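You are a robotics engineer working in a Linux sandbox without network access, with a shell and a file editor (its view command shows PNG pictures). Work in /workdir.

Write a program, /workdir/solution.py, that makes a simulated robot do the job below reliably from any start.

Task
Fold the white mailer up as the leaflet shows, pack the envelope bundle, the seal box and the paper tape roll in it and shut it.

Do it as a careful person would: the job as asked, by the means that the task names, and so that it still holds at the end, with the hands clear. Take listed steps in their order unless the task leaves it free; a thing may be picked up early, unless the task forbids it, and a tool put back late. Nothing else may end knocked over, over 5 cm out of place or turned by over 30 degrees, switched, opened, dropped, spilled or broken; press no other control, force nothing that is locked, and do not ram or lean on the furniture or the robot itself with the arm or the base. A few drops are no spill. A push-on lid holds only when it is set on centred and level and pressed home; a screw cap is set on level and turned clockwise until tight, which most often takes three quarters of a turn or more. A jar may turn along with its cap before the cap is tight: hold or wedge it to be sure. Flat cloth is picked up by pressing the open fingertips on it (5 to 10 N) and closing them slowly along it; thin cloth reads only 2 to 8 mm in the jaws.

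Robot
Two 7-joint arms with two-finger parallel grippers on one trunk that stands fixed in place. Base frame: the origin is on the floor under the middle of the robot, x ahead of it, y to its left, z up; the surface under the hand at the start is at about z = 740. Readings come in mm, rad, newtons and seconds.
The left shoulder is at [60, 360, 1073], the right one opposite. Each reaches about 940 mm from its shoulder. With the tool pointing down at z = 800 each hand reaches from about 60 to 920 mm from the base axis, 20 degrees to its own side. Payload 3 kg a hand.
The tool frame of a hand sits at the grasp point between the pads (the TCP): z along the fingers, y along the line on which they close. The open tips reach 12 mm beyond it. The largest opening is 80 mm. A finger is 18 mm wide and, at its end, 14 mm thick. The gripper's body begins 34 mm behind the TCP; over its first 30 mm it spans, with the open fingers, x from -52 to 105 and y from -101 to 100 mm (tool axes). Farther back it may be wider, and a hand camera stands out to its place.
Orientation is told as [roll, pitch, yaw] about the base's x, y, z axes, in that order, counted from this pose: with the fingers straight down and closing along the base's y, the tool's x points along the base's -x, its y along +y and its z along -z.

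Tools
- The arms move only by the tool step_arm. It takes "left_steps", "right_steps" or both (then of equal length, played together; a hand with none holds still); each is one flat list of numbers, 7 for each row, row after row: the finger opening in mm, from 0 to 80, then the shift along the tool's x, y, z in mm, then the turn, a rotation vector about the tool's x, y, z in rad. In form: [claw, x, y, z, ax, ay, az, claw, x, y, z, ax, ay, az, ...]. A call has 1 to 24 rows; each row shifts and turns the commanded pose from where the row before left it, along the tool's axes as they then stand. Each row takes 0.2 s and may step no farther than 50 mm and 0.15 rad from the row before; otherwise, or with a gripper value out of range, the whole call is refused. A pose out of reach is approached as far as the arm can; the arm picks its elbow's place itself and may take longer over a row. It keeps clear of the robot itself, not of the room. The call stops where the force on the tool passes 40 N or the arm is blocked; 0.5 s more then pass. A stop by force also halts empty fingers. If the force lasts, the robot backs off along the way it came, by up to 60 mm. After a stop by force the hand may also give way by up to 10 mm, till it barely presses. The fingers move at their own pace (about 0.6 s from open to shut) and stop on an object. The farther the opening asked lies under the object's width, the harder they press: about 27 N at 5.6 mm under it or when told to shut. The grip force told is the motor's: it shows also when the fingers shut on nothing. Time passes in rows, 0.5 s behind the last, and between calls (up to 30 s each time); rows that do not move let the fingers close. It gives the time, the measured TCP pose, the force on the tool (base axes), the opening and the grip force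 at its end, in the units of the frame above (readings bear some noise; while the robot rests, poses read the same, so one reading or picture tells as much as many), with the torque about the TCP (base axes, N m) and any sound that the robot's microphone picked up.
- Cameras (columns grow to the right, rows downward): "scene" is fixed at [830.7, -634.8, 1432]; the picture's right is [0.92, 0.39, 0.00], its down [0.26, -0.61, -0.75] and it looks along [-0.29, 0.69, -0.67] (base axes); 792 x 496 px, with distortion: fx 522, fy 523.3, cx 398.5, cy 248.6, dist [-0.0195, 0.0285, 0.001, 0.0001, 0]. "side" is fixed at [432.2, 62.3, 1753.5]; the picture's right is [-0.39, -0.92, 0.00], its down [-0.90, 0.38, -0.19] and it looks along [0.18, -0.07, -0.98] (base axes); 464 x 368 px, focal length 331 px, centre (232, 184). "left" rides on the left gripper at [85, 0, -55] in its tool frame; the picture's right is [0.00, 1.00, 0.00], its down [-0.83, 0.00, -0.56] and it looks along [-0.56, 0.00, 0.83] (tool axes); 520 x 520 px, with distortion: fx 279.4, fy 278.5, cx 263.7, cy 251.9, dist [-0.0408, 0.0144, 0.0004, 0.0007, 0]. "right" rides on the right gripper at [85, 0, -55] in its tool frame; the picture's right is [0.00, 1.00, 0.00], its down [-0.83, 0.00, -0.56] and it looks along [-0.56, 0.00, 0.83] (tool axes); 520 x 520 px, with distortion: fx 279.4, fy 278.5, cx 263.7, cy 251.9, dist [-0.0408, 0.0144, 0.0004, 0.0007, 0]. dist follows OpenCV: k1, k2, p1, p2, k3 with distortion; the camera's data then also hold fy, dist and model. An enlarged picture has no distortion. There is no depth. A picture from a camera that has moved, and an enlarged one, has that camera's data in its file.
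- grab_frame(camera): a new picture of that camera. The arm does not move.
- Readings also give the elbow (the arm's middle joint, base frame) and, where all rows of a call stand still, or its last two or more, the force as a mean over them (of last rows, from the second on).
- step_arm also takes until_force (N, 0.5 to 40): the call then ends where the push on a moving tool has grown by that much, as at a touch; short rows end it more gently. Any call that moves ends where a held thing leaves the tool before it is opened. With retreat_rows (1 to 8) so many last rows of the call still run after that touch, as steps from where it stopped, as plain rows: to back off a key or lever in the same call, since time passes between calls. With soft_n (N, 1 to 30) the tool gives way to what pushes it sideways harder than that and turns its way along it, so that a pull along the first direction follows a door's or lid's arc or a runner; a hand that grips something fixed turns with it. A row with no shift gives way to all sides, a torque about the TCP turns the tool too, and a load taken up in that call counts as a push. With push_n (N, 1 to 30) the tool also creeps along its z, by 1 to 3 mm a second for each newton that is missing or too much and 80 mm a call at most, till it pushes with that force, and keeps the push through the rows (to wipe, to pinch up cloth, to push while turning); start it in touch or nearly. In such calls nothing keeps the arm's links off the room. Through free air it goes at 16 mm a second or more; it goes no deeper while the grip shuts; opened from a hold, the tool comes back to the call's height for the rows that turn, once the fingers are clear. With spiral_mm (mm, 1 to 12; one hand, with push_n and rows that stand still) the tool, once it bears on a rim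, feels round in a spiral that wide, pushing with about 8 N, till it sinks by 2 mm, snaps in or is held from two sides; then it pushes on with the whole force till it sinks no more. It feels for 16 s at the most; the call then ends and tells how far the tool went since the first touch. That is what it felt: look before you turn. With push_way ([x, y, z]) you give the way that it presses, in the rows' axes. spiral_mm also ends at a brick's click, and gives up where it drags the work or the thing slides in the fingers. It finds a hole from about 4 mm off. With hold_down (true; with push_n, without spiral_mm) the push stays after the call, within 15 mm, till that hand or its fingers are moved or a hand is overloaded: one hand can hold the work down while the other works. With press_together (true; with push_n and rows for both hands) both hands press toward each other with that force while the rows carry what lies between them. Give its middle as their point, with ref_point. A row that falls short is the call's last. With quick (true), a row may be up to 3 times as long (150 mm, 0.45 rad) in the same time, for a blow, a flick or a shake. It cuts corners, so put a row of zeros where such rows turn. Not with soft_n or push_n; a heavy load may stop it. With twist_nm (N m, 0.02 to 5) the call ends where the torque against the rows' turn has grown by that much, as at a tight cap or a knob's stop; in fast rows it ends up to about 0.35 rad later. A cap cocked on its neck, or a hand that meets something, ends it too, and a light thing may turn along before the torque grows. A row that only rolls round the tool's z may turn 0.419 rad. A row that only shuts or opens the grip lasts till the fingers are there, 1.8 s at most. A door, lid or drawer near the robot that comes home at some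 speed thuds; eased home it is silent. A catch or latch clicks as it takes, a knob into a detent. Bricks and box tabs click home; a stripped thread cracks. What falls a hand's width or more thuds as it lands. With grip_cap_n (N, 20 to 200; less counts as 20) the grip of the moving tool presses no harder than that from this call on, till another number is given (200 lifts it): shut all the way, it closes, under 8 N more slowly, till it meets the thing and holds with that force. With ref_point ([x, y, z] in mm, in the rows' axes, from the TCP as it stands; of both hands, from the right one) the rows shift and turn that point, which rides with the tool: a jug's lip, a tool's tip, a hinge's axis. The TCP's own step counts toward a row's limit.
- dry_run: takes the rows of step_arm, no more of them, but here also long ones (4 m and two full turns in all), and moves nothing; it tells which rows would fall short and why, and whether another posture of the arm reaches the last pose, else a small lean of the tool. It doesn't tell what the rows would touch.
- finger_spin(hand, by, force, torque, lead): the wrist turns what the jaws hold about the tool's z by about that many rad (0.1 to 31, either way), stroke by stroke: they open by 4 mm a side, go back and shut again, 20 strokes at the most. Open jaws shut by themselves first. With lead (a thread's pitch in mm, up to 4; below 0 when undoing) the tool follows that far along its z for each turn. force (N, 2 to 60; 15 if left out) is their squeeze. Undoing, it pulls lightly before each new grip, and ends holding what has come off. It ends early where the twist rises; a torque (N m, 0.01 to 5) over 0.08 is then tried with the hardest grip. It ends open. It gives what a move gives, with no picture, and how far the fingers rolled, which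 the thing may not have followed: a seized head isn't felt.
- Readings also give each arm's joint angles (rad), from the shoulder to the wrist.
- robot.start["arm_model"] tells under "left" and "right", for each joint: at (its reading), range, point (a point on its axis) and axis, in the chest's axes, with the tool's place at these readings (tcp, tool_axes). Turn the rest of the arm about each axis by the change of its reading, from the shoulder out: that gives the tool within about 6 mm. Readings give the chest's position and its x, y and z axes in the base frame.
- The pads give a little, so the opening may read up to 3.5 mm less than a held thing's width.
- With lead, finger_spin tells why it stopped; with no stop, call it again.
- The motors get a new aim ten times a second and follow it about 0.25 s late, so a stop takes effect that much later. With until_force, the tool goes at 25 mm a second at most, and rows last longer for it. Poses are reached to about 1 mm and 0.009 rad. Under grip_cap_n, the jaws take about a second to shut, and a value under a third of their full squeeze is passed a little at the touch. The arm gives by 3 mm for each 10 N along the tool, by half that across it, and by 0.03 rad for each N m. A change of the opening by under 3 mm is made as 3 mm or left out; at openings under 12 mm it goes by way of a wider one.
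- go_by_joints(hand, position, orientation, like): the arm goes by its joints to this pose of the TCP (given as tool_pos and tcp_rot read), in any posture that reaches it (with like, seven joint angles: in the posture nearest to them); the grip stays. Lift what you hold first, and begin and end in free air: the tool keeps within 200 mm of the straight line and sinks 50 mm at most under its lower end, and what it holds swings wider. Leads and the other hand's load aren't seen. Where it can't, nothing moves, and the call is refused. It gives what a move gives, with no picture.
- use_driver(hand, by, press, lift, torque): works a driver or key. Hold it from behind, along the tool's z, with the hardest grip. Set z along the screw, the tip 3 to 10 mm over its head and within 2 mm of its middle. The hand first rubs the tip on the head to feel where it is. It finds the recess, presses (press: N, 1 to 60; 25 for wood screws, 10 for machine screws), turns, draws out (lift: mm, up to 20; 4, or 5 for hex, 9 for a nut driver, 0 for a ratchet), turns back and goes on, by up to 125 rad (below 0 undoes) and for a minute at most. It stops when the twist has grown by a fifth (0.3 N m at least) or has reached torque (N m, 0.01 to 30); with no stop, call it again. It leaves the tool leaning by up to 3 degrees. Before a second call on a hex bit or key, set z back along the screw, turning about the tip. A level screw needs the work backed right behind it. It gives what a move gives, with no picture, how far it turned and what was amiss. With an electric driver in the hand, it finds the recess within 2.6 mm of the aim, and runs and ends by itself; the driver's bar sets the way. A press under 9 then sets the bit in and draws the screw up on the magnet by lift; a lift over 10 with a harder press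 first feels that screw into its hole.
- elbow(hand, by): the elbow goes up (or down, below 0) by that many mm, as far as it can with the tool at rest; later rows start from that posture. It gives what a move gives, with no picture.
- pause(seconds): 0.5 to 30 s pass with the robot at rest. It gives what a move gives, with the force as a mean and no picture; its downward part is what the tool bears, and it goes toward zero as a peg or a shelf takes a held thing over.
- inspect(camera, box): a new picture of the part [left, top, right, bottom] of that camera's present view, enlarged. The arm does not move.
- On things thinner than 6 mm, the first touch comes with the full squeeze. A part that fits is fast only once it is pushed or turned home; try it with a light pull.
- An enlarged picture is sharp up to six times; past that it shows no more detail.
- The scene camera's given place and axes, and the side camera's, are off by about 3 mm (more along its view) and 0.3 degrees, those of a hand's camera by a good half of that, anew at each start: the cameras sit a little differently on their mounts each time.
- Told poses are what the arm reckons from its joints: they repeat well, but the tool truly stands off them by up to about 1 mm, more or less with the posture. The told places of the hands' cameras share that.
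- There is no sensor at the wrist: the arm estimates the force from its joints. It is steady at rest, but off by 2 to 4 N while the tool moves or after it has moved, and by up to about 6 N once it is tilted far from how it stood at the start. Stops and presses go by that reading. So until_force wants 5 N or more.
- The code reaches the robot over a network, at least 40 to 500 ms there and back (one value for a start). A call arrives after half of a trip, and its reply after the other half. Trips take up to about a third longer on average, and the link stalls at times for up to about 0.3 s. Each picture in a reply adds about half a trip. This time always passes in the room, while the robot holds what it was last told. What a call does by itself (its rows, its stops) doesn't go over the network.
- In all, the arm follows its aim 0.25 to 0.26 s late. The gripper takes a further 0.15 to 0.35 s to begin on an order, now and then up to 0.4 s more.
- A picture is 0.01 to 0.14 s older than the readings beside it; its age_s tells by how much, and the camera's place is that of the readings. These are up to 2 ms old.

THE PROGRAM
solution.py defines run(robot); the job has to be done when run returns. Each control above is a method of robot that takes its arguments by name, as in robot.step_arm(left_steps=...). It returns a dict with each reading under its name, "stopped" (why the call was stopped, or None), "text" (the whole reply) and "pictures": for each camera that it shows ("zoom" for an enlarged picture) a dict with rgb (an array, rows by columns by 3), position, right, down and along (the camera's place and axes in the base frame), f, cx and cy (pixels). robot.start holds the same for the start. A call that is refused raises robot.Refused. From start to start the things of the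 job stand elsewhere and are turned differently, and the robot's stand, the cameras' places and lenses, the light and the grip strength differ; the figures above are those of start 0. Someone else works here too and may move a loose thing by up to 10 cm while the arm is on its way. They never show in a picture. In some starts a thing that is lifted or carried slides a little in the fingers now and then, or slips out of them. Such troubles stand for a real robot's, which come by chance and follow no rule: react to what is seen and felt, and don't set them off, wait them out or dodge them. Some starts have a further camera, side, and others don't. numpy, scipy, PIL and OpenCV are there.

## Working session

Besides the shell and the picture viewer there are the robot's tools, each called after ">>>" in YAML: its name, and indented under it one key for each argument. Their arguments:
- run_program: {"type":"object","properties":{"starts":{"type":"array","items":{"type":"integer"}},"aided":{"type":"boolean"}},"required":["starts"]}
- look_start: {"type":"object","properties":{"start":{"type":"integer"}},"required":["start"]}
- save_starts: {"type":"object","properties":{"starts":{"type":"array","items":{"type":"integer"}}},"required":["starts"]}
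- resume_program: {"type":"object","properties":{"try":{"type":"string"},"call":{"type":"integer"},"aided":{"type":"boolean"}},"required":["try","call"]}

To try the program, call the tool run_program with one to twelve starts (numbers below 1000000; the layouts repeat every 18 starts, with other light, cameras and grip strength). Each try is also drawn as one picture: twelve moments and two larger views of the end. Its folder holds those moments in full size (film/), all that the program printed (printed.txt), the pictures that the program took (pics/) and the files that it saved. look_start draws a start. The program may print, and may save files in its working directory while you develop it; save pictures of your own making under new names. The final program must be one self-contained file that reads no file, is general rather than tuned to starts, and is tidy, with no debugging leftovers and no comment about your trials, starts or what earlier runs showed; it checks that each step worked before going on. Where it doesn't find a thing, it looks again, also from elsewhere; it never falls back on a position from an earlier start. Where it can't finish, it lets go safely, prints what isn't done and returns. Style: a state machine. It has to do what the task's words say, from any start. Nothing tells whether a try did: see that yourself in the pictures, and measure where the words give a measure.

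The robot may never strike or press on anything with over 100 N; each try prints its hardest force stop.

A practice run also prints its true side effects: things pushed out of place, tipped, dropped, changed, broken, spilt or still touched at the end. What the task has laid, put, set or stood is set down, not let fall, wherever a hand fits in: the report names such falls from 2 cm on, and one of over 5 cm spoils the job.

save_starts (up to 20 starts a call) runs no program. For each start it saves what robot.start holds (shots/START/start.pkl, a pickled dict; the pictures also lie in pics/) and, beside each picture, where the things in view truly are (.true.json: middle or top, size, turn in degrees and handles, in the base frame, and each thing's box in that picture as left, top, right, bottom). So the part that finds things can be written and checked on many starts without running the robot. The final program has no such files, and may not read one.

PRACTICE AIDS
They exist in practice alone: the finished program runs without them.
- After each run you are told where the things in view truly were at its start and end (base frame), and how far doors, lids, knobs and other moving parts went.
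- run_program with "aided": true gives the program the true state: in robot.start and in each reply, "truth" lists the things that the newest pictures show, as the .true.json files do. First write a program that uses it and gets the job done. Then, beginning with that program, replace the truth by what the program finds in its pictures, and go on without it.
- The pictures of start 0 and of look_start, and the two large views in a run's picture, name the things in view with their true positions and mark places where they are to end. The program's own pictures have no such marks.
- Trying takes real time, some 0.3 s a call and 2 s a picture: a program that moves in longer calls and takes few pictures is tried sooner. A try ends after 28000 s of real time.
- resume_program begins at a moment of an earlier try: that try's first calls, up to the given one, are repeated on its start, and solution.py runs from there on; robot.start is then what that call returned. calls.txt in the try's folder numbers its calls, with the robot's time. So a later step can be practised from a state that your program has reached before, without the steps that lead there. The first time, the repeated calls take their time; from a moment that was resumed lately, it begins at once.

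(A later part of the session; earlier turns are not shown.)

```bash
cd /workdir && wc -l src/*.py && cat src/a_base.py src/b_model.py
```

```text
  294 src/a_base.py
  152 src/b_model.py
  371 src/c_eyes.py
  497 src/d_ops.py
  108 src/e_plan.py
  458 src/f_job.py
  114 src/z_dev.py
 1994 total
"""Fold the white mailer, pack the three things in it and shut it."""
import re
from collections import Counter, namedtuple

import cv2
import numpy as np
from scipy.optimize import least_squares
from scipy.spatial.distance import cdist
from scipy.spatial.transform import Rotation

EX, EY, EZ = np.eye(3)
HANDS = ('left', 'right')
OUTWARD = {'left': 1, 'right': -1}
TABLE = 740.0       # nominal height of the table top; the hands feel the exact one
OVER_ALL = 260.0    # at this height a hand clears the standing lid
TIP = 11.5          # from the TCP to the end of a finger
FINGER = 13.5       # a fingertip's thickness; it is 2 * HALF wide
HALF = 9.0
DOWN = np.diag([-1.0, 1.0, -1.0])


class Trouble(Exception):
    """A step did not go as planned."""


# ---------------------------------------------------------------- geometry

def vec(*values):
    return np.array(values, float)


def unit(vectors):
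    return vectors / (np.linalg.norm(vectors, axis=-1, keepdims=True) + 1e-9)


def cos(degrees):
    return np.cos(np.radians(degrees))


def sin(degrees):
    return np.sin(np.radians(degrees))


def wrap(degrees):
    return (degrees + 180) % 360 - 180


def rot(axis, degrees):
    return Rotation.from_rotvec(np.asarray(axis, float) * np.radians(degrees)).as_matrix()


def rotvec(R):
    return Rotation.from_matrix(R).as_rotvec()


def bearing(direction):
    return np.degrees(np.arctan2(direction[1], direction[0]))


def attitude(heading, lean=0.0, roll=0.0):
    """Tool axes: fingers down, the camera's side toward `heading`; the hand then leans that
    way by `lean`, and sideways by `roll` (toward the tool's +y)."""
    return rot(EZ, heading - 180) @ rot(EY, -lean) @ rot(EX, -roll) @ DOWN


class Pose(namedtuple('Pose', 'p R opening')):
    """Place and axes of a TCP, with the opening of the jaws."""

    def shifted(self, by):
        return self._replace(p=self.p + by)

    def opened(self, opening):
        return self._replace(opening=opening)

    def toward(self, other, share):
        turn = Rotation.from_rotvec(rotvec(self.R.T @ other.R) * share).as_matrix()
        return Pose(self.p + (other.p - self.p) * share, self.R @ turn, other.opening)


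class Frame:
    """A frame that lies on the table: u along its yaw, v to the left of that, z up."""

    def __init__(self, x, y, yaw):
        self.origin = vec(x, y, TABLE)
        self.yaw = yaw
        self.R = rot(EZ, yaw)

    def place(self, points):
        return np.asarray(points, float) @ self.R.T + self.origin

    def local(self, points):
        return (np.asarray(points, float) - self.origin) @ self.R

    def pose(self, point, R, opening, part=(0, 0, 0)):
        """The pose that puts `part` of the hand (tool axes) at `point` of this frame."""
        return Pose(self.place(vec(*point) - R @ vec(*part)), self.R @ R, opening)

    def toward(self, other, share):
        x, y, _ = self.origin + (other.origin - self.origin) * share
        return Frame(x, y, self.yaw + wrap(other.yaw - self.yaw) * share)


# ---------------------------------------------------------------- the arms

SHOULDERS = {'left': vec(60, 360), 'right': vec(60, -360)}
ARM_REACH = 780.0   # from the shoulder, seen from above, with the fingers pointing down
ELBOW_OUT = 64.0    # with its elbow swung out so far, a wrist stays well bent and away from the other arm


def overreach(hand, points):
    return np.maximum(0, np.linalg.norm(points[..., :2] - SHOULDERS[hand], axis=-1) - ARM_REACH)


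def arm_at(model, angles):
    """The TCP's place, the tool's turn and the elbow's swing to the left, at these joint angles."""
    R, shift, joints = np.eye(3), np.zeros(3), []
    for axis, point, at, angle in zip(model['axis'], model['point'], model['at'], angles):
        joints.append(R @ point + shift)
        turned = R @ rot(axis, np.degrees(angle - at))
        R, shift = turned, shift + (R - turned) @ point
    upper_arm, line = joints[3] - joints[0], unit(joints[4] - joints[0])
    up = unit(EZ - line * line[2])
    return R @ model['tcp'] + shift, R, bearing((upper_arm @ up, upper_arm @ np.cross(up, line)))


class Arms:
    """Turns lists of poses into step_arm calls and keeps track of where the hands are told to be."""

    def __init__(self, robot):
        self.robot = robot
        self.reply = robot.start
        self.clicks = 0
        self.aim = {hand: self.measured(hand) for hand in HANDS}

    def call(self, name, **arguments):
        try:
            reply = getattr(self.robot, name)(**arguments)
        except self.robot.Refused as refusal:
            raise Trouble(f'{name} was refused: {refusal}')
        if 'left_tool_pos' in reply:
            self.reply = reply
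        self.clicks += any('click' in line for line in reply['text'].splitlines() if line.startswith('heard'))
        return reply

    def measured(self, hand):
        R = Rotation.from_euler('xyz', self.reply[hand + '_tcp_rot']).as_matrix() @ DOWN
        return Pose(vec(*self.reply[hand + '_tool_pos']), R, float(np.clip(self.reply[hand + '_opening'], 0, 80)))

    def force(self, hand):
        return vec(*self.reply[hand + '_wrist_force'])

    def sync(self, hand):
        self.aim[hand] = self.measured(hand).opened(self.aim[hand].opening)

    def _rows(self, hand, way, step, turn):
        rows, last = [], self.aim[hand]
        for pose in way:
            shift, angle = np.linalg.norm(pose.p - last.p), np.linalg.norm(rotvec(last.R.T @ pose.R))
            count = max(1, int(np.ceil(max(shift / step, angle / turn) - 1e-6)))
            rows += [last.toward(pose, (i + 1) / count) for i in range(count)]
            last = pose
        return rows

    def _steps(self, hand, rows):
        steps, last = [], self.aim[hand]
        for pose in rows:
            steps += [pose.opening, *last.R.T @ (pose.p - last.p), *rotvec(last.R.T @ pose.R)]
            last = pose
        return [float(value) for value in steps]

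    def play(self, ways, step=40.0, turn=0.14, **options):
        """Play the ways (hand -> poses) until a stop; returns its reason and the rows left over."""
        rows = {hand: self._rows(hand, way, step, turn) for hand, way in ways.items()}
        count = max(map(len, rows.values()))
        rows = {hand: way + way[-1:] * (count - len(way)) for hand, way in rows.items()}
        for first in range(0, count, 24):
            part = {hand: way[first:first + 24] for hand, way in rows.items()}
            reply = self.call('step_arm', **{hand + '_steps': self._steps(hand, part[hand]) for hand in part}, **options)
            if reply['stopped']:
                found = re.search(r'row (\d+)', reply['stopped'])
                at = min(first + (int(found.group(1)) - 1 if found else 0), count - 1)
                for hand, way in rows.items():
                    self.aim[hand] = self.measured(hand).opened(way[at].opening)
                return reply['stopped'], {hand: way[at:] for hand, way in rows.items()}
            for hand in part:
                self.aim[hand] = part[hand][-1]
        return None, None

    def together(self, ways, step=40.0, turn=0.14, jolts=1, **options):
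        """Play the ways to their end. So many force stops are taken for jolts; more mean an obstacle."""
        for _ in range(12):
            stop, ways = self.play(ways, step, turn, **options)
            if not stop:
                return
            jolts -= 'left the tool' not in stop
            if jolts < 0:
                break
        raise Trouble('a hand is blocked')

    def move(self, hand, *way, **options):
        self.together({hand: list(way)}, **options)

    def settle(self, hands):
        """In free air: check that the hands got where they were sent, and reckon on from there."""
        misses = [np.linalg.norm(self.measured(hand).p - self.aim[hand].p) for hand in hands]
        for hand in hands:
            self.sync(hand)
        if max(misses) > 15:
            raise Trouble('a place is out of reach')

    def heading(self, hand, R):
        """The camera's bearing, counted within the range that this wrist can roll through."""
        lowest = 95 if hand == 'right' else -95
        return (bearing(R[:, 0]) - lowest) % 360 + lowest

    def travel(self, goals, height=250.0):
        """Go up to `height` over the table, across, and down to the goals (hand -> pose)."""
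        stages = [{}, {}, {}]
        for hand, goal in goals.items():
            start = self.aim[hand]
            level = np.clip(max(start.p[2], goal.p[2]), TABLE + height, TABLE + max(height, OVER_ALL))
            top0, top1 = (pose.shifted(EZ * max(0, level - pose.p[2])) for pose in (start, goal))
            h0, h1 = self.heading(hand, start.R), self.heading(hand, goal.R)
            plain0, plain1 = top0._replace(R=rot(EZ, -h0) @ start.R), top1._replace(R=rot(EZ, -h1) @ goal.R)
            across = []
            for share in (0.25, 0.5, 0.75, 1):
                pose = plain0.toward(plain1, share)
                across.append(pose._replace(R=rot(EZ, h0 + (h1 - h0) * share) @ pose.R))
            for stage, way in zip(stages, ([top0], across, [goal])):
                stage[hand] = way
        ways = {hand: [] for hand in goals}
        for stage in stages:
            rows = {}
            for hand, way in stage.items():
                kept, self.aim[hand] = self.aim[hand], (ways[hand] or [self.aim[hand]])[-1]
                rows[hand] = self._rows(hand, way, 45.0, 0.14)
                self.aim[hand] = kept
            count = max(map(len, rows.values()))
            for hand in rows:
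                ways[hand] += rows[hand] + rows[hand][-1:] * (count - len(rows[hand]))
        self.together({hand: way + way[-1:] * 3 for hand, way in ways.items()}, step=46.0, turn=0.145)
        self.settle(goals)
        self.together({hand: [goal] for hand, goal in goals.items()})

    def set_elbow(self, hand, swing):
        """High in free air: swing the elbow out by this angle from straight up."""
        model, now = self.robot.start['arm_model'][hand], vec(*self.reply[hand + '_joint angles'])
        place, R, _ = arm_at(model, now)

        def errors(angles):
            new_place, new_R, new_swing = arm_at(model, angles)
            return [*new_place - place, *200 * rotvec(R.T @ new_R), 3 * (OUTWARD[hand] * new_swing - swing)]

        guess = vec(-1.2, 1, 1.7, 2.2, -0.8, 1.3, -0.3) if swing else vec(0.3, 0, 0, 2.2, 0, 1, -0.5)
        like = least_squares(errors, guess, bounds=np.transpose(model['range'])).x
        if np.abs(like - now).max() > 0.2:
            self.call('go_by_joints', hand=hand, position=self.reply[hand + '_tool_pos'],
                      orientation=self.reply[hand + '_tcp_rot'], like=like.tolist())
            self.sync(hand)

    def grip(self, hand, opening, **options):
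        self.move(hand, self.aim[hand].opened(opening), **options)

    def wait(self, seconds):
        self.call('pause', seconds=seconds)

    def touch(self, hand, way, reach=12.0):
        """Feel along `way` until something is met; returns the pose of the touch, or None."""
        stop, _ = self.play({hand: [self.aim[hand].shifted(way * reach)]}, step=1.5, until_force=6)
        if not stop:
            return None
        touched = self.aim[hand]
        self.play({hand: [touched.shifted(-way * 5)]})
        self.sync(hand)
        return touched

    def press(self, hand, newtons=23):
        """Press straight down with this hand and keep pressing."""
        for _ in range(4):
            pose = self.aim[hand]
            stop, _ = self.play({hand: [pose] * 3}, push_n=newtons, hold_down=True, push_way=[float(c) for c in -pose.R[2]])
            self.sync(hand)
            if not stop and self.force(hand)[2] > newtons / 2:
                return
        raise Trouble('the holding hand does not bear on the card')

    def lift_off(self, hand):
        """End a press."""
        clear = self.aim[hand].shifted(EZ * 40)
        for _ in range(2):
            stop, _ = self.play({hand: [clear]})
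            self.sync(hand)
            if not stop:
                break


# ---------------------------------------------------------------- the mailer's measures (mm)

CARD = 2.3
HALF_LENGTH, HALF_DEPTH = 83.3, 51.5    # the floor, to its creases
FRONT_HEIGHT, BACK_HEIGHT = 63.5, 63.1
LID_CHAIN = 219.5                       # back wall, lid and tuck end to end
SIDE_CHAIN = 131.2                      # outer wall, rim and inner wall end to end
SIDE_HALF = 53.0
EAR_TIP = 127.3
PIVOT = vec(0, 43, 0)                   # about this point the flat blank turns in the least room
INNER, RIM = 76.5, 64.15                # where a finished side has the crease of its inner wall
WING_HINGE = 72.0
LID, TUCK = 99.6, 56.8


def on_tuck(lid, tuck, reach, off=0.0):
    """v and z of a point `reach` along the tuck and `off` outside it; the lid's angle counts from upright."""
    return (vec(HALF_DEPTH, BACK_HEIGHT + CARD / 2) + LID * vec(-sin(lid), cos(lid))
            + reach * vec(-sin(lid + tuck), cos(lid + tuck)) + off * vec(cos(lid + tuck), sin(lid + tuck)))


def rectangle(width, length):
    return tuple((u * width / 2, v * length / 2) for u, v in ((1, 1), (-1, 1), (-1, -1), (1, -1)))


def circle(diameter):
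    return tuple((diameter / 2 * cos(angle), diameter / 2 * sin(angle)) for angle in range(0, 360, 15))


# A thing is gripped `reach` from its middle, which keeps the hand away from the lid, and laid with its middle
# `seat` behind that of the floor. `mark` is the part of its top that lacks its colour.
Thing = namedtuple('Thing', 'name colour height reach seat outline mark')
THINGS = (Thing('envelope bundle', 'brown', 17, 14, 4.5, rectangle(56, 87), rectangle(56, 28)),
          Thing('seal box', 'red', 16, 9, -6, rectangle(40, 52), rectangle(1, 1)),
          Thing('paper tape roll', 'blue', 16, 8, -6, circle(46), circle(27)))

# A panel of the flat blank. It turns about `axis` through `hinge`; a positive fold lifts it inward.
Panel = namedtuple('Panel', 'parent hinge axis outline')
SIDES = {1: 'right', -1: 'left'}


def cut_pattern():
    def arc(u, v, radius, start, end):
        return [(u + radius * cos(angle), v + radius * sin(angle)) for angle in np.linspace(start, end, 7)]

    def across(parent, v, way, half):
        return Panel(parent, (0, v), (way, 0), half + [(-u, v) for u, v in half[::-1]])

    panels = {'floor': across(None, 0, 0, [(83.3, -51.5), (83.3, 51.5)]),
              'front wall': across('floor', -51.5, -1, [(79.9, -51.5), (79.9, -114.8)] + arc(0, -114.8, 11, 0, 80)),
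              'back wall': across('floor', 51.5, 1, [(79.9, 51.5), (79.9, 114.6)]),
              'lid': across('back wall', 114.6, 1, [(72, 114.6), (72, 214.2)]),
              'tuck': across('lid', 214.2, 1, [(67.5, 214.2)] + arc(45.5, 249, 22, 0, 90))}
    ear = [(79.9, 55.3), (123.3, 55.3), (127.3, 58.8), (127.3, 97), (101.9, 111.3), (79.9, 112.8)]
    wing = [(72, 118), (82, 119.5), (95, 125), (107, 134), (116.5, 144.5), (123, 155.5), (126, 165), (126, 188.5), (72, 207.8)]
    inner = [(153.1, 49), (214.3, 45.6), (214.3, 9.5), (217, 9.5)]
    for side, word in SIDES.items():
        for name, parent, outline in (
                ('front ear', 'front wall', [(u, -v) for u, v in ear]),
                ('back ear', 'back wall', ear),
                ('outer wall', 'floor', [(83.3, 53), (146.3, 53), (146.3, -53), (83.3, -53)]),
                ('rim', word + ' outer wall', [(146.3, 53), (153.1, 53), (153.1, -53), (146.3, -53)]),
                ('inner wall', word + ' rim', inner + [(u, -v) for u, v in inner[::-1]]),
                ('wing', 'lid', wing)):
            panels[f'{word} {name}'] = Panel(parent, (side * outline[0][0], 0), (0, -side), [(side * u, v) for u, v in outline])
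    return panels


PANELS = cut_pattern()


def panel_raster():
    """The number of the panel (from 1) at each half millimetre of the flat blank, 0 beside it."""
    raster = np.zeros((1201, 1201), np.uint8)
    for number, panel in enumerate(PANELS.values(), 1):
        cv2.fillPoly(raster, [np.round(vec(*panel.outline) * 2 + 600).astype(np.int32)], number)
    return raster


RASTER = panel_raster()


def panel_at(points):
    cells = np.clip(points[..., :2] * 2 + 600.5, 0, 1200).astype(int)
    return RASTER[cells[..., 1], cells[..., 0]]


def edge_samples(spacing=6.0):
    """Points along the panels' edges: their panel, place, outward direction, and whether the edge is a cut one."""
    samples = []
    for index, panel in enumerate(PANELS.values()):
        corners = vec(*[(u, v, 0) for u, v in panel.outline])
        for start, end in zip(corners, np.roll(corners, -1, 0)):
            length = np.linalg.norm(end - start)
            outward = np.cross(end - start, EZ) / length
            outward *= 1 if panel_at((start + end) / 2 - outward) == index + 1 else -1
            count = int(length / spacing + 0.5)
            samples += [(index, start + (end - start) * (i + 0.5) / count, outward) for i in range(count)]
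    panel, place, outward = map(np.array, zip(*samples))
    return panel, place, outward, panel_at(place + outward) == 0


EDGE_PANEL, EDGE_PLACE, EDGE_OUTWARD, EDGE_CUT = edge_samples()


class Mailer(Frame):
    """Where the mailer lies and how far each panel is folded (degrees)."""

    def __init__(self, x, y, yaw, folds=None):
        super().__init__(x, y, yaw)
        self.folds = dict.fromkeys(PANELS, 0.0) | (folds or {})

    def at(self, frame):
        return Mailer(*frame.origin[:2], frame.yaw, self.folds)

    def folded(self, folds):
        return Mailer(*self.origin[:2], self.yaw, self.folds | folds)

    def panel_frames(self):
        """For each panel, the turn and shift that take its middle plane from the flat blank into the room."""
        frames = {None: (self.R, self.origin + EZ * CARD / 2)}
        for name, panel in PANELS.items():
            R, shift = frames[panel.parent]
            if self.folds[name]:
                hinge, turned = vec(*panel.hinge, 0), R @ rot((*panel.axis, 0), self.folds[name])
                R, shift = turned, shift + (R - turned) @ hinge
            frames[name] = R, shift
        return [np.array(part) for part in zip(*[frames[name] for name in PANELS])]

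    def outlines(self):
        return [vec(*panel.outline) @ R[:, :2].T + shift for panel, R, shift in zip(PANELS.values(), *self.panel_frames())]

    def height(self, name):
        """How far the highest corner of a panel is lifted."""
        return self.outlines()[list(PANELS).index(name)][:, 2].max() - TABLE - CARD / 2

    def edges(self):
        """The edge samples in the room: places, outward directions and their panels' normals."""
        R, shift = (part[EDGE_PANEL] for part in self.panel_frames())
        return np.einsum('nij,nj->ni', R, EDGE_PLACE) + shift, np.einsum('nij,nj->ni', R, EDGE_OUTWARD), R[:, :, 2]

    def first_hit(self, eye, points):
        """How far toward each point a ray from `eye` gets before it meets card, as a share of the way."""
        nearest = np.full(points.shape[:-1], np.inf)
        for number, (R, shift) in enumerate(zip(*self.panel_frames()), 1):
            start, rays = (eye - shift) @ R, (points - eye) @ R
            share = -start[2] / np.where(rays[..., 2] == 0, 1e-9, rays[..., 2])
            hit = (share > 0) & (share < nearest) & (panel_at(start + rays * share[..., None]) == number)
            nearest[hit] = share[hit]
        return nearest
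```

```bash
cd /workdir && cat src/f_job.py
```

```text
# ---------------------------------------------------------------- the job

MIDDLE = vec(600, -50, TABLE)       # of the part of the table that the hands reach
OTHER = {'left': 'right', 'right': 'left'}
LOOKS = {1: (52, 38, 340), 2: (70, 36, 420)}        # with so many hands: heading outward, slant and distance
LOW_LOOK = (85, 52, 350)            # shows whether the lid lies flush
STEPS = {'survey': 'finding the blank and the three things', 'park': 'making room', 'align': 'laying the blank straight',
         'calibrate': 'measuring the blank',
         'start_lid': 'lifting the lid', 'start_front': 'lifting the front wall', 'raise_back': 'raising the back wall',
         'raise_front': 'raising the front wall', 'turn': 'turning the mailer', 'ears': 'folding the ears in',
         'start_side': 'lifting the sides', 'roll_side': 'locking the sides', 'pack': 'packing the three things',
         'wings': 'folding the wings', 'tuck': 'folding the tuck', 'shut': 'shutting the lid'}


class GiveUp(Exception):
    """A step has failed too often."""


class Job:
    """The state machine. Each state is a method: it checks on the last measurement whether its step is done,
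    and names the next state if so; else it acts, and comes up again after a new look."""

    def __init__(self, robot):
        self.arms = Arms(robot)
        self.eyes = Eyes(self.arms)
        self.folder = Folder(self.arms, self.confirm)
        self.packer = Packer(self.arms)
        self.mailer = self.table = self.plan = None
        self.places, self.packed = {}, []
        self.views = []             # those in which the mailer was last measured
        self.side = 1               # the side being worked: its hand works, the other one holds
        self.locked = set()
        self.level = 0.0            # of the table beside the side being worked
        self.started = False        # whether that side has just been lifted a little
        self.held = None            # the hand that pinches the front wall, and its grip
        self.pressing = None        # the hand that presses on a rim
        self.carried = None         # the hand that carries a thing, and its grasp
        self.before = None          # after an action, till the next look: the earlier angles of the folds it worked
        self.calibrated = False
        self.tries = Counter()

    def run(self, state='survey'):
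        try:
            while state != 'done':
                try:
                    if self.before is not None:
                        self.look()
                    state = getattr(self, state)()
                except Trouble as trouble:
                    print(f'While {STEPS[state]}: {trouble}.')
                    self.attempt('getting over a trouble', 14)
                    self.back_off()
            print('The mailer is folded, packed and shut.')
        except GiveUp as reason:
            self.back_off()
            print(f'Given up on {reason}. Not done:', ', '.join(list(STEPS.values())[list(STEPS).index(state):]) + '.')

    def attempt(self, what, limit=4):
        self.tries[what] += 1
        if self.tries[what] > limit:
            raise GiveUp(what)

    def expect(self, folds):
        """Note what the coming action should do to the mailer; the next look measures it."""
        box, self.mailer = self.mailer, self.mailer.folded(folds)
        swaying = ['back wall', 'lid'] if box.folds['back wall'] > 45 and not self.locked else []
        self.before = {name: box.folds[name] for name in swaying + list(folds)}
        return box

    def begin(self, what, folds, leaning=None):
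        """Count the try and get the arms ready; the hand that will lean far to its side keeps its elbow up."""
        self.attempt(what)
        for hand in self.free_hands():
            self.arms.set_elbow(hand, 0 if hand == leaning else ELBOW_OUT)
        return self.expect(folds)

    def free_hands(self):
        busy = [self.pressing] + [hold[0] for hold in (self.held, self.carried) if hold]
        return [hand for hand in HANDS if hand not in busy]

    @property
    def worker(self):
        return SIDES[self.side]

    @property
    def holder(self):
        return SIDES[-self.side]

    def panel(self, name):
        return f'{SIDES[self.side]} {name}'

    def fold(self, name):
        return self.mailer.folds[self.panel(name)]

    # Looking.

    def look(self):
        """Measure the mailer with the hands that are free; if it is not where it was, search for it."""
        hands = self.free_hands()
        points, earlier = (np.vstack(mailer.outlines()) for mailer in (self.mailer, self.mailer.folded(self.before)))
        moved = np.linalg.norm(points - earlier, axis=1) > 1
        parts = np.vstack([points, earlier[moved]]), points[moved]
        middle = np.mean([(part.min(0) + part.max(0)) / 2 for part in parts if len(part)], 0)
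        look = LOW_LOOK if self.mailer.folds['lid'] > 60 else LOOKS[len(hands)]
        finds = []
        for turn, radius, sweep in ((0, 160, 60), (20, 220, 180), (-20, 220, 180)):
            self.arms.travel({hand: Eyes.viewpoint(hand, middle, *np.add(look, (turn, 0, 0))) for hand in hands})
            for hand in hands:
                self.arms.set_elbow(hand, ELBOW_OUT)
            finds.append(self.measure(hands, self.mailer))
            if finds[-1][0] < SURE:
                wide = [self.eyes.snap(hand) for hand in hands]
                finds.append(self.measure(hands, locate(wide, self.mailer, radius, range(-sweep, sweep, 4))))
            share, found, self.views = max(finds, key=lambda find: find[0])
            if share > SURE:
                break
        if share < LIKELY:
            raise Trouble('the mailer is not to be seen')
        self.mailer = self.mailer.at(found).folded({name: found.folds[name] for name in self.before})
        self.before = None

    def measure(self, hands, guess):
        """The share of the mailer's edges that show near `guess`, the mailer as measured, and the enlarged views."""
        points = np.vstack(guess.outlines() + guess.folded(self.before).outlines())
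        views = [self.eyes.snap(hand, points) for hand in hands]
        found = track(views, guess, self.table.bare, self.before)
        return support(views, found, self.table.bare)[1], found, views

    def confirm(self, box, hands):
        """From close by: is the mailer still where the hands are about to take it?"""
        views = [self.eyes.snap(hand) for hand in hands]
        if support(views, box, self.table.bare, 4)[1] < STILL_THERE:
            self.mailer, self.before = box, {}
            raise Trouble('the mailer has been moved')

    def overviews(self):
        """Pictures of the whole table, each time from a slightly different place."""
        self.attempt('searching the table', 16)
        x, y = ((440, 225), (500, 300), (400, 170))[(self.tries['searching the table'] - 1) % 3]
        self.arms.travel({hand: Pose(vec(x, OUTWARD[hand] * y - 35, TABLE + 380), attitude(180), 80) for hand in HANDS}, 300)
        return [self.eyes.snap(hand) for hand in HANDS]

    def search(self, thing):
        """Find a thing that is not where it was."""
        near = self.places[thing].origin
        hand = self.hand_for(near)
        self.arms.travel({hand: Eyes.viewpoint(hand, near, 30, 18, 340)})
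        place = spot_thing([self.eyes.snap(hand)], thing, near, 200)
        for _ in range(3):
            place = place or spot_thing(self.overviews(), thing, MIDDLE, 480)
        if place is None:
            raise Trouble(f'the {thing.name} is not to be seen')
        return place

    def inside(self, thing, height):
        """Does the thing lie in the mailer?"""
        box, hand = self.mailer, self.hand_for(self.mailer.origin)
        self.stand_aside([OTHER[hand]])
        self.arms.travel({hand: Eyes.viewpoint(hand, box.origin, 20, 8, 340)})
        return lies_in(self.eyes.snap(hand, patch(box, -90, 90, -60, 60)), thing, box, height)

    # Holding and letting go.

    def astray(self):
        goal = self.plan.upright
        return np.linalg.norm(self.mailer.origin - goal.origin) > 25 or abs(wrap(self.mailer.yaw - goal.yaw)) > 10

    def pinch(self, grip):
        """Have the holder pinch the front wall; returns whether it did so already."""
        if self.held == (self.holder, grip) and self.arms.measured(self.holder).opening > 1:
            return True
        if self.held or self.pressing:
            self.let_go()
        else:
            self.folder.pinch_front(self.begin(f'holding the front wall {grip[0]} mm from its middle', {}), self.holder, grip)
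            self.held = self.holder, grip
        return False

    def carry(self, folds):
        """Bring the pinched mailer to where the work is done."""
        self.attempt(STEPS['turn'], 8)
        box = self.expect({})
        self.mailer = box.at(self.plan.upright).folded(folds)
        self.folder.carry(box, self.plan.upright, *self.held)

    def hold(self, grip):
        """Have the mailer pinched where the work is done; returns whether it was so already."""
        if not self.pinch(grip):
            return False
        if self.astray():
            self.carry({})
            return False
        return True

    def let_go(self):
        if self.held:
            (hand, grip), self.held = self.held, None
            self.expect({})
            self.stand_aside([OTHER[hand]])
            self.folder.let_go_front(hand, grip)
        if self.pressing:
            hand, self.pressing = self.pressing, None
            self.stand_aside([OTHER[hand]])
            self.arms.lift_off(hand)

    def stand_aside(self, hands):
        y = self.mailer.origin[1] if self.mailer else MIDDLE[1]
        self.arms.travel({hand: Pose(vec(450, y + OUTWARD[hand] * 330, TABLE + 290), attitude(180 - OUTWARD[hand] * 30), 80)
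                          for hand in hands})

    def back_off(self):
        """After a trouble: set down what is carried, open the hands and take them clear, the upper one first."""
        arms, carried = self.arms, self.carried
        self.held = self.pressing = self.carried = None
        if self.table and self.before is None:
            self.before = {}
        for hand in sorted(HANDS, key=lambda hand: -arms.measured(hand).p[2]):
            arms.sync(hand)
            try:
                if carried and carried[0] == hand and abs(arms.measured(hand).opening - carried[1].width) < 6:
                    self.packer.lower(hand)
                pose = arms.aim[hand].opened(min(80, arms.measured(hand).opening + 25))
                if pose.p[2] < TABLE + 240:
                    arms.move(hand, pose, pose, pose.shifted(EZ * 10 - pose.R[:, 2] * 50), step=10)
                self.stand_aside([hand])
            except Trouble as trouble:
                print(f'While backing off: {trouble}.')

    def hand_for(self, point):
        middle = self.mailer.origin[1] if self.locked else self.plan.upright.origin[1]
        return 'left' if point[1] > middle else 'right'

    def take(self, thing):
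        """Pick a thing up, aiming at it anew from close above."""
        others = [footprint(other, place) for other, place in self.places.items() if other not in (thing, *self.packed)]
        for _ in range(6):
            hand = self.hand_for(self.places[thing].origin)
            self.stand_aside([OTHER[hand]])
            u, v, _ = self.mailer.local(self.places[thing].origin)
            if self.locked and HALF_LENGTH < abs(u) < 190 and abs(v) < 70:
                self.packer.drag(hand, thing, self.places[thing], self.mailer, np.sign(u))
                self.places[thing] = self.search(thing)
                continue
            aimed = self.table.grasp(thing, self.places[thing], hand, others, self.mailer)
            self.packer.hover(hand, aimed)
            seen = spot_thing([self.eyes.snap(hand)], thing, aimed.frame.origin, 30)
            self.places[thing] = seen or self.search(thing)
            grasp = self.table.grasp(thing, self.places[thing], hand, others, self.mailer)
            if seen and np.linalg.norm(seen.origin - aimed.frame.origin) < 12 and abs(wrap(grasp.frame.yaw - aimed.frame.yaw)) < 35:
                self.carried = hand, grasp
                self.packer.pick(hand, grasp)
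                return hand, grasp
        raise Trouble(f'the {thing.name} does not stay in place')

    # The states.

    def survey(self):
        self.attempt(STEPS['survey'], 10)
        anywhere = np.ones(MAP_POINTS.shape[:2], bool)
        views = self.overviews()
        blank = fit(views, locate(views, Mailer(*MIDDLE[:2], 0), 260, range(0, 360, 5)), anywhere, {}, (10, 5, 3))
        x, y, _ = blank.place(PIVOT)
        self.arms.travel({hand: Pose(vec(x, y + OUTWARD[hand] * 160, TABLE + 310), attitude(180 - OUTWARD[hand] * 90, -15), 80)
                          for hand in HANDS}, 300)
        views += [self.eyes.snap(hand) for hand in HANDS]
        blank = self.eyes.calibrate(views, blank, anywhere)
        if min(support(pair, blank, anywhere)[1] for pair in (views[:2], views[2:])) < LIKELY:
            raise Trouble('the blank is not to be seen')
        places = {thing: spot_thing(views[2:], thing, MIDDLE, 480) or spot_thing(views[:2], thing, MIDDLE, 480) for thing in THINGS}
        for thing, place in places.items():
            if place is None:
                raise Trouble(f'the {thing.name} is not to be seen')
        self.mailer, self.places, self.table = blank, places, Table(views, blank, places)
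        self.plan = self.table.plan(blank, places)
        self.side = 1 if self.plan.flat.yaw else -1
        return 'park' if self.plan.parking else 'align'

    def park(self):
        self.attempt(STEPS['park'], 7)
        thing, spot = next(iter(self.plan.parking.items()))
        hand, grasp = self.take(thing)
        self.packer.put_down(hand, grasp, Frame(*spot.origin[:2], -90 - OUTWARD[hand] * 30))
        self.carried = None
        return 'survey'

    def align(self):
        x, y, _ = np.abs(self.mailer.origin - self.plan.flat.origin)
        if x < 10 and y < 20 and abs(wrap(self.mailer.yaw - self.plan.flat.yaw)) < 4:
            return 'start_lid' if self.calibrated else 'calibrate'
        blank = self.begin(STEPS['align'], {})
        self.mailer = blank.at(self.plan.flat)
        self.folder.slide(blank, self.plan.flat, self.plan.corners)
        return 'align'

    def calibrate(self):
        """See the flat blank from the postures of the later looks, and from close by."""
        blank, views = self.begin(STEPS['calibrate'], {}), []
        for hand in HANDS:
            self.stand_aside([OTHER[hand]])
            for look in (*LOOKS.values(), (100, 20, 190), (0, 20, 190)):
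                self.arms.travel({hand: Eyes.viewpoint(hand, blank.place(PIVOT), *look)}, 120)
                views.append(self.eyes.snap(hand, np.vstack(blank.outlines())))
        blank = self.eyes.calibrate(views, blank, self.table.bare)
        if min(support([view], blank, self.table.bare)[1] for view in views) < LIKELY:
            self.eyes.errors = {hand: np.zeros(6) for hand in HANDS}
            raise Trouble('the pictures of the blank do not agree')
        self.mailer, self.before, self.calibrated = blank, None, True
        return 'align'

    def start_lid(self):
        if self.mailer.height('tuck') > 5:
            return 'start_front'
        firmer = self.tries[STEPS['start_lid']]
        self.folder.start_lid(self.begin(STEPS['start_lid'], {'back wall': 0, 'lid': 4}), self.holder, self.worker, firmer)
        return 'start_lid'

    def start_front(self):
        if self.mailer.height('front wall') > 9:
            return 'raise_back'
        firmer = self.tries[STEPS['start_front']]
        self.folder.start_front(self.begin(STEPS['start_front'], {'front wall': 17}), self.worker, self.holder, self.side, firmer)
        return 'start_front'

    def raise_back(self):
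        if self.mailer.folds['back wall'] > 82:
            return 'raise_front'
        box = self.begin(STEPS['raise_back'], {'back wall': 91, 'lid': 9, 'right back ear': -19, 'left back ear': -19})
        self.folder.raise_back(box, self.holder, self.worker, self.side)
        return 'raise_back'

    def raise_front(self):
        if self.mailer.folds['front wall'] > 75:
            return 'turn'
        box = self.begin(STEPS['raise_front'], {'front wall': 86, 'right front ear': -8, 'left front ear': -8})
        self.folder.raise_front(box, self.worker, self.holder, self.side)
        return 'raise_front'

    def turn(self):
        if not self.astray():
            return 'ears'
        self.pinch(end_grip(-self.side))
        if self.held:
            self.carry({'back wall': 84, 'front wall': 89})
        return 'turn'

    def ears(self):
        for name, way, rest in (('front ear', FRONT_EAR_WAY, 92), ('back ear', BACK_EAR_WAY, 85)):
            if self.fold(name) < 72:
                if self.hold(end_grip(-self.side)):
                    box = self.begin('folding the ' + self.panel(name), {self.panel(name): rest})
                    self.folder.fold_ear(box, self.worker, self.side, way)
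                return 'ears'
        return 'start_side'

    def start_side(self):
        if self.mailer.height(self.panel('inner wall')) > (3.5 if self.started else 12):
            return 'roll_side'
        if self.hold(end_grip(-self.side)):
            what = 'lifting the ' + self.panel('side')
            box = self.begin(what, {self.panel('outer wall'): 0.5, self.panel('rim'): 7})
            self.level = self.folder.start_side(box, self.worker, self.side, self.tries[what] - 1)
            self.started = True
        return 'start_side'

    def roll_side(self):
        if self.side in self.locked:
            self.side = -self.side
            return 'ears' if len(self.locked) < 2 else 'pack'
        if not self.hold(end_grip(-self.side)):
            return 'roll_side'
        chain = [self.panel(name) for name in ('outer wall', 'rim', 'inner wall')]
        box = self.begin('locking the ' + self.panel('side'), dict.fromkeys(chain, 90))
        self.before |= dict.fromkeys(chain, 0)
        self.started, clicks = False, self.arms.clicks
        if box.folds[chain[0]] > 35:
            self.folder.catch_side(box, self.worker, self.side)
        else:
            self.folder.roll_side(box, self.worker, self.side, self.level)
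        if not self.folder.lock_side(box, self.worker, self.side, clicks):
            return 'start_side'
        self.locked.add(self.side)
        self.mailer = self.mailer.folded(dict.fromkeys(['back wall', 'front wall', self.panel('back ear'), self.panel('front ear')], 89))
        self.before = {'lid': box.folds['lid']}
        return 'roll_side'

    def pack(self):
        if len(self.packed) == len(THINGS):
            self.expect({})
            return 'wings'
        if self.held:
            self.let_go()
            return 'pack'
        thing, height = THINGS[len(self.packed)], CARD + sum(thing.height for thing in self.packed)
        if self.tries['packing the ' + thing.name] and self.inside(thing, height):
            self.packed.append(thing)
            return 'pack'
        self.begin('packing the ' + thing.name, {})
        hand, grasp = self.take(thing)
        self.packer.bring(hand, grasp, self.mailer, -OUTWARD[hand])
        self.places[thing] = Frame(*self.arms.aim[hand].p[:2], self.mailer.yaw)
        self.look()
        self.stand_aside([OTHER[hand]])
        self.packer.lay(hand, grasp, self.mailer, -OUTWARD[hand], thing.seat, height)
        self.carried = None
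        return 'pack'

    def wings(self):
        if self.fold('wing') > 80:
            self.side = -self.side
            if self.fold('wing') <= 80:
                return 'wings'
            self.side = 1 if self.mailer.origin[1] < 0 else -1
            return 'tuck'
        if self.hold(middle_grip(-self.side)):
            box = self.begin('folding the ' + self.panel('wing'), {self.panel('wing'): 97}, self.worker)
            self.folder.fold_wing(box, self.worker, self.side)
        return 'wings'

    def press_rim(self):
        """Have the holder press on its rim; returns whether it did so already."""
        if self.pressing:
            return True
        if self.astray() and self.mailer.folds['lid'] < 20:
            self.hold(middle_grip(-self.side))
        elif self.held:
            self.let_go()
        else:
            self.folder.hold_rim(self.begin('holding the rim', {}, self.holder), self.holder, -self.side)
            self.pressing = self.holder
        return False

    def tuck(self):
        if self.mailer.folds['tuck'] > 45:
            return 'shut'
        if self.press_rim():
            box = self.begin(STEPS['tuck'], {'lid': -11, 'tuck': 60})
            self.folder.bend_tuck(box, self.worker, self.side, box.folds['lid'])
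        return 'tuck'

    def shut(self):
        if self.mailer.folds['lid'] > 60 and not self.pressing:
            self.stand_aside(HANDS)
            if self.mailer.folds['lid'] > 72 and lies_flush(self.views, self.mailer, self.table.bare):
                return 'done'
        if self.press_rim():
            box = self.begin(STEPS['shut'], {'lid': 90, 'tuck': 90})
            if box.folds['lid'] > 66:
                self.folder.press_lid_home(box, self.worker, self.side)
            else:
                self.folder.shut_lid(box, self.worker, self.side, box.folds['lid'], box.folds['tuck'])
            self.let_go()
        return 'shut'


def run(robot):
    Job(robot).run()
```

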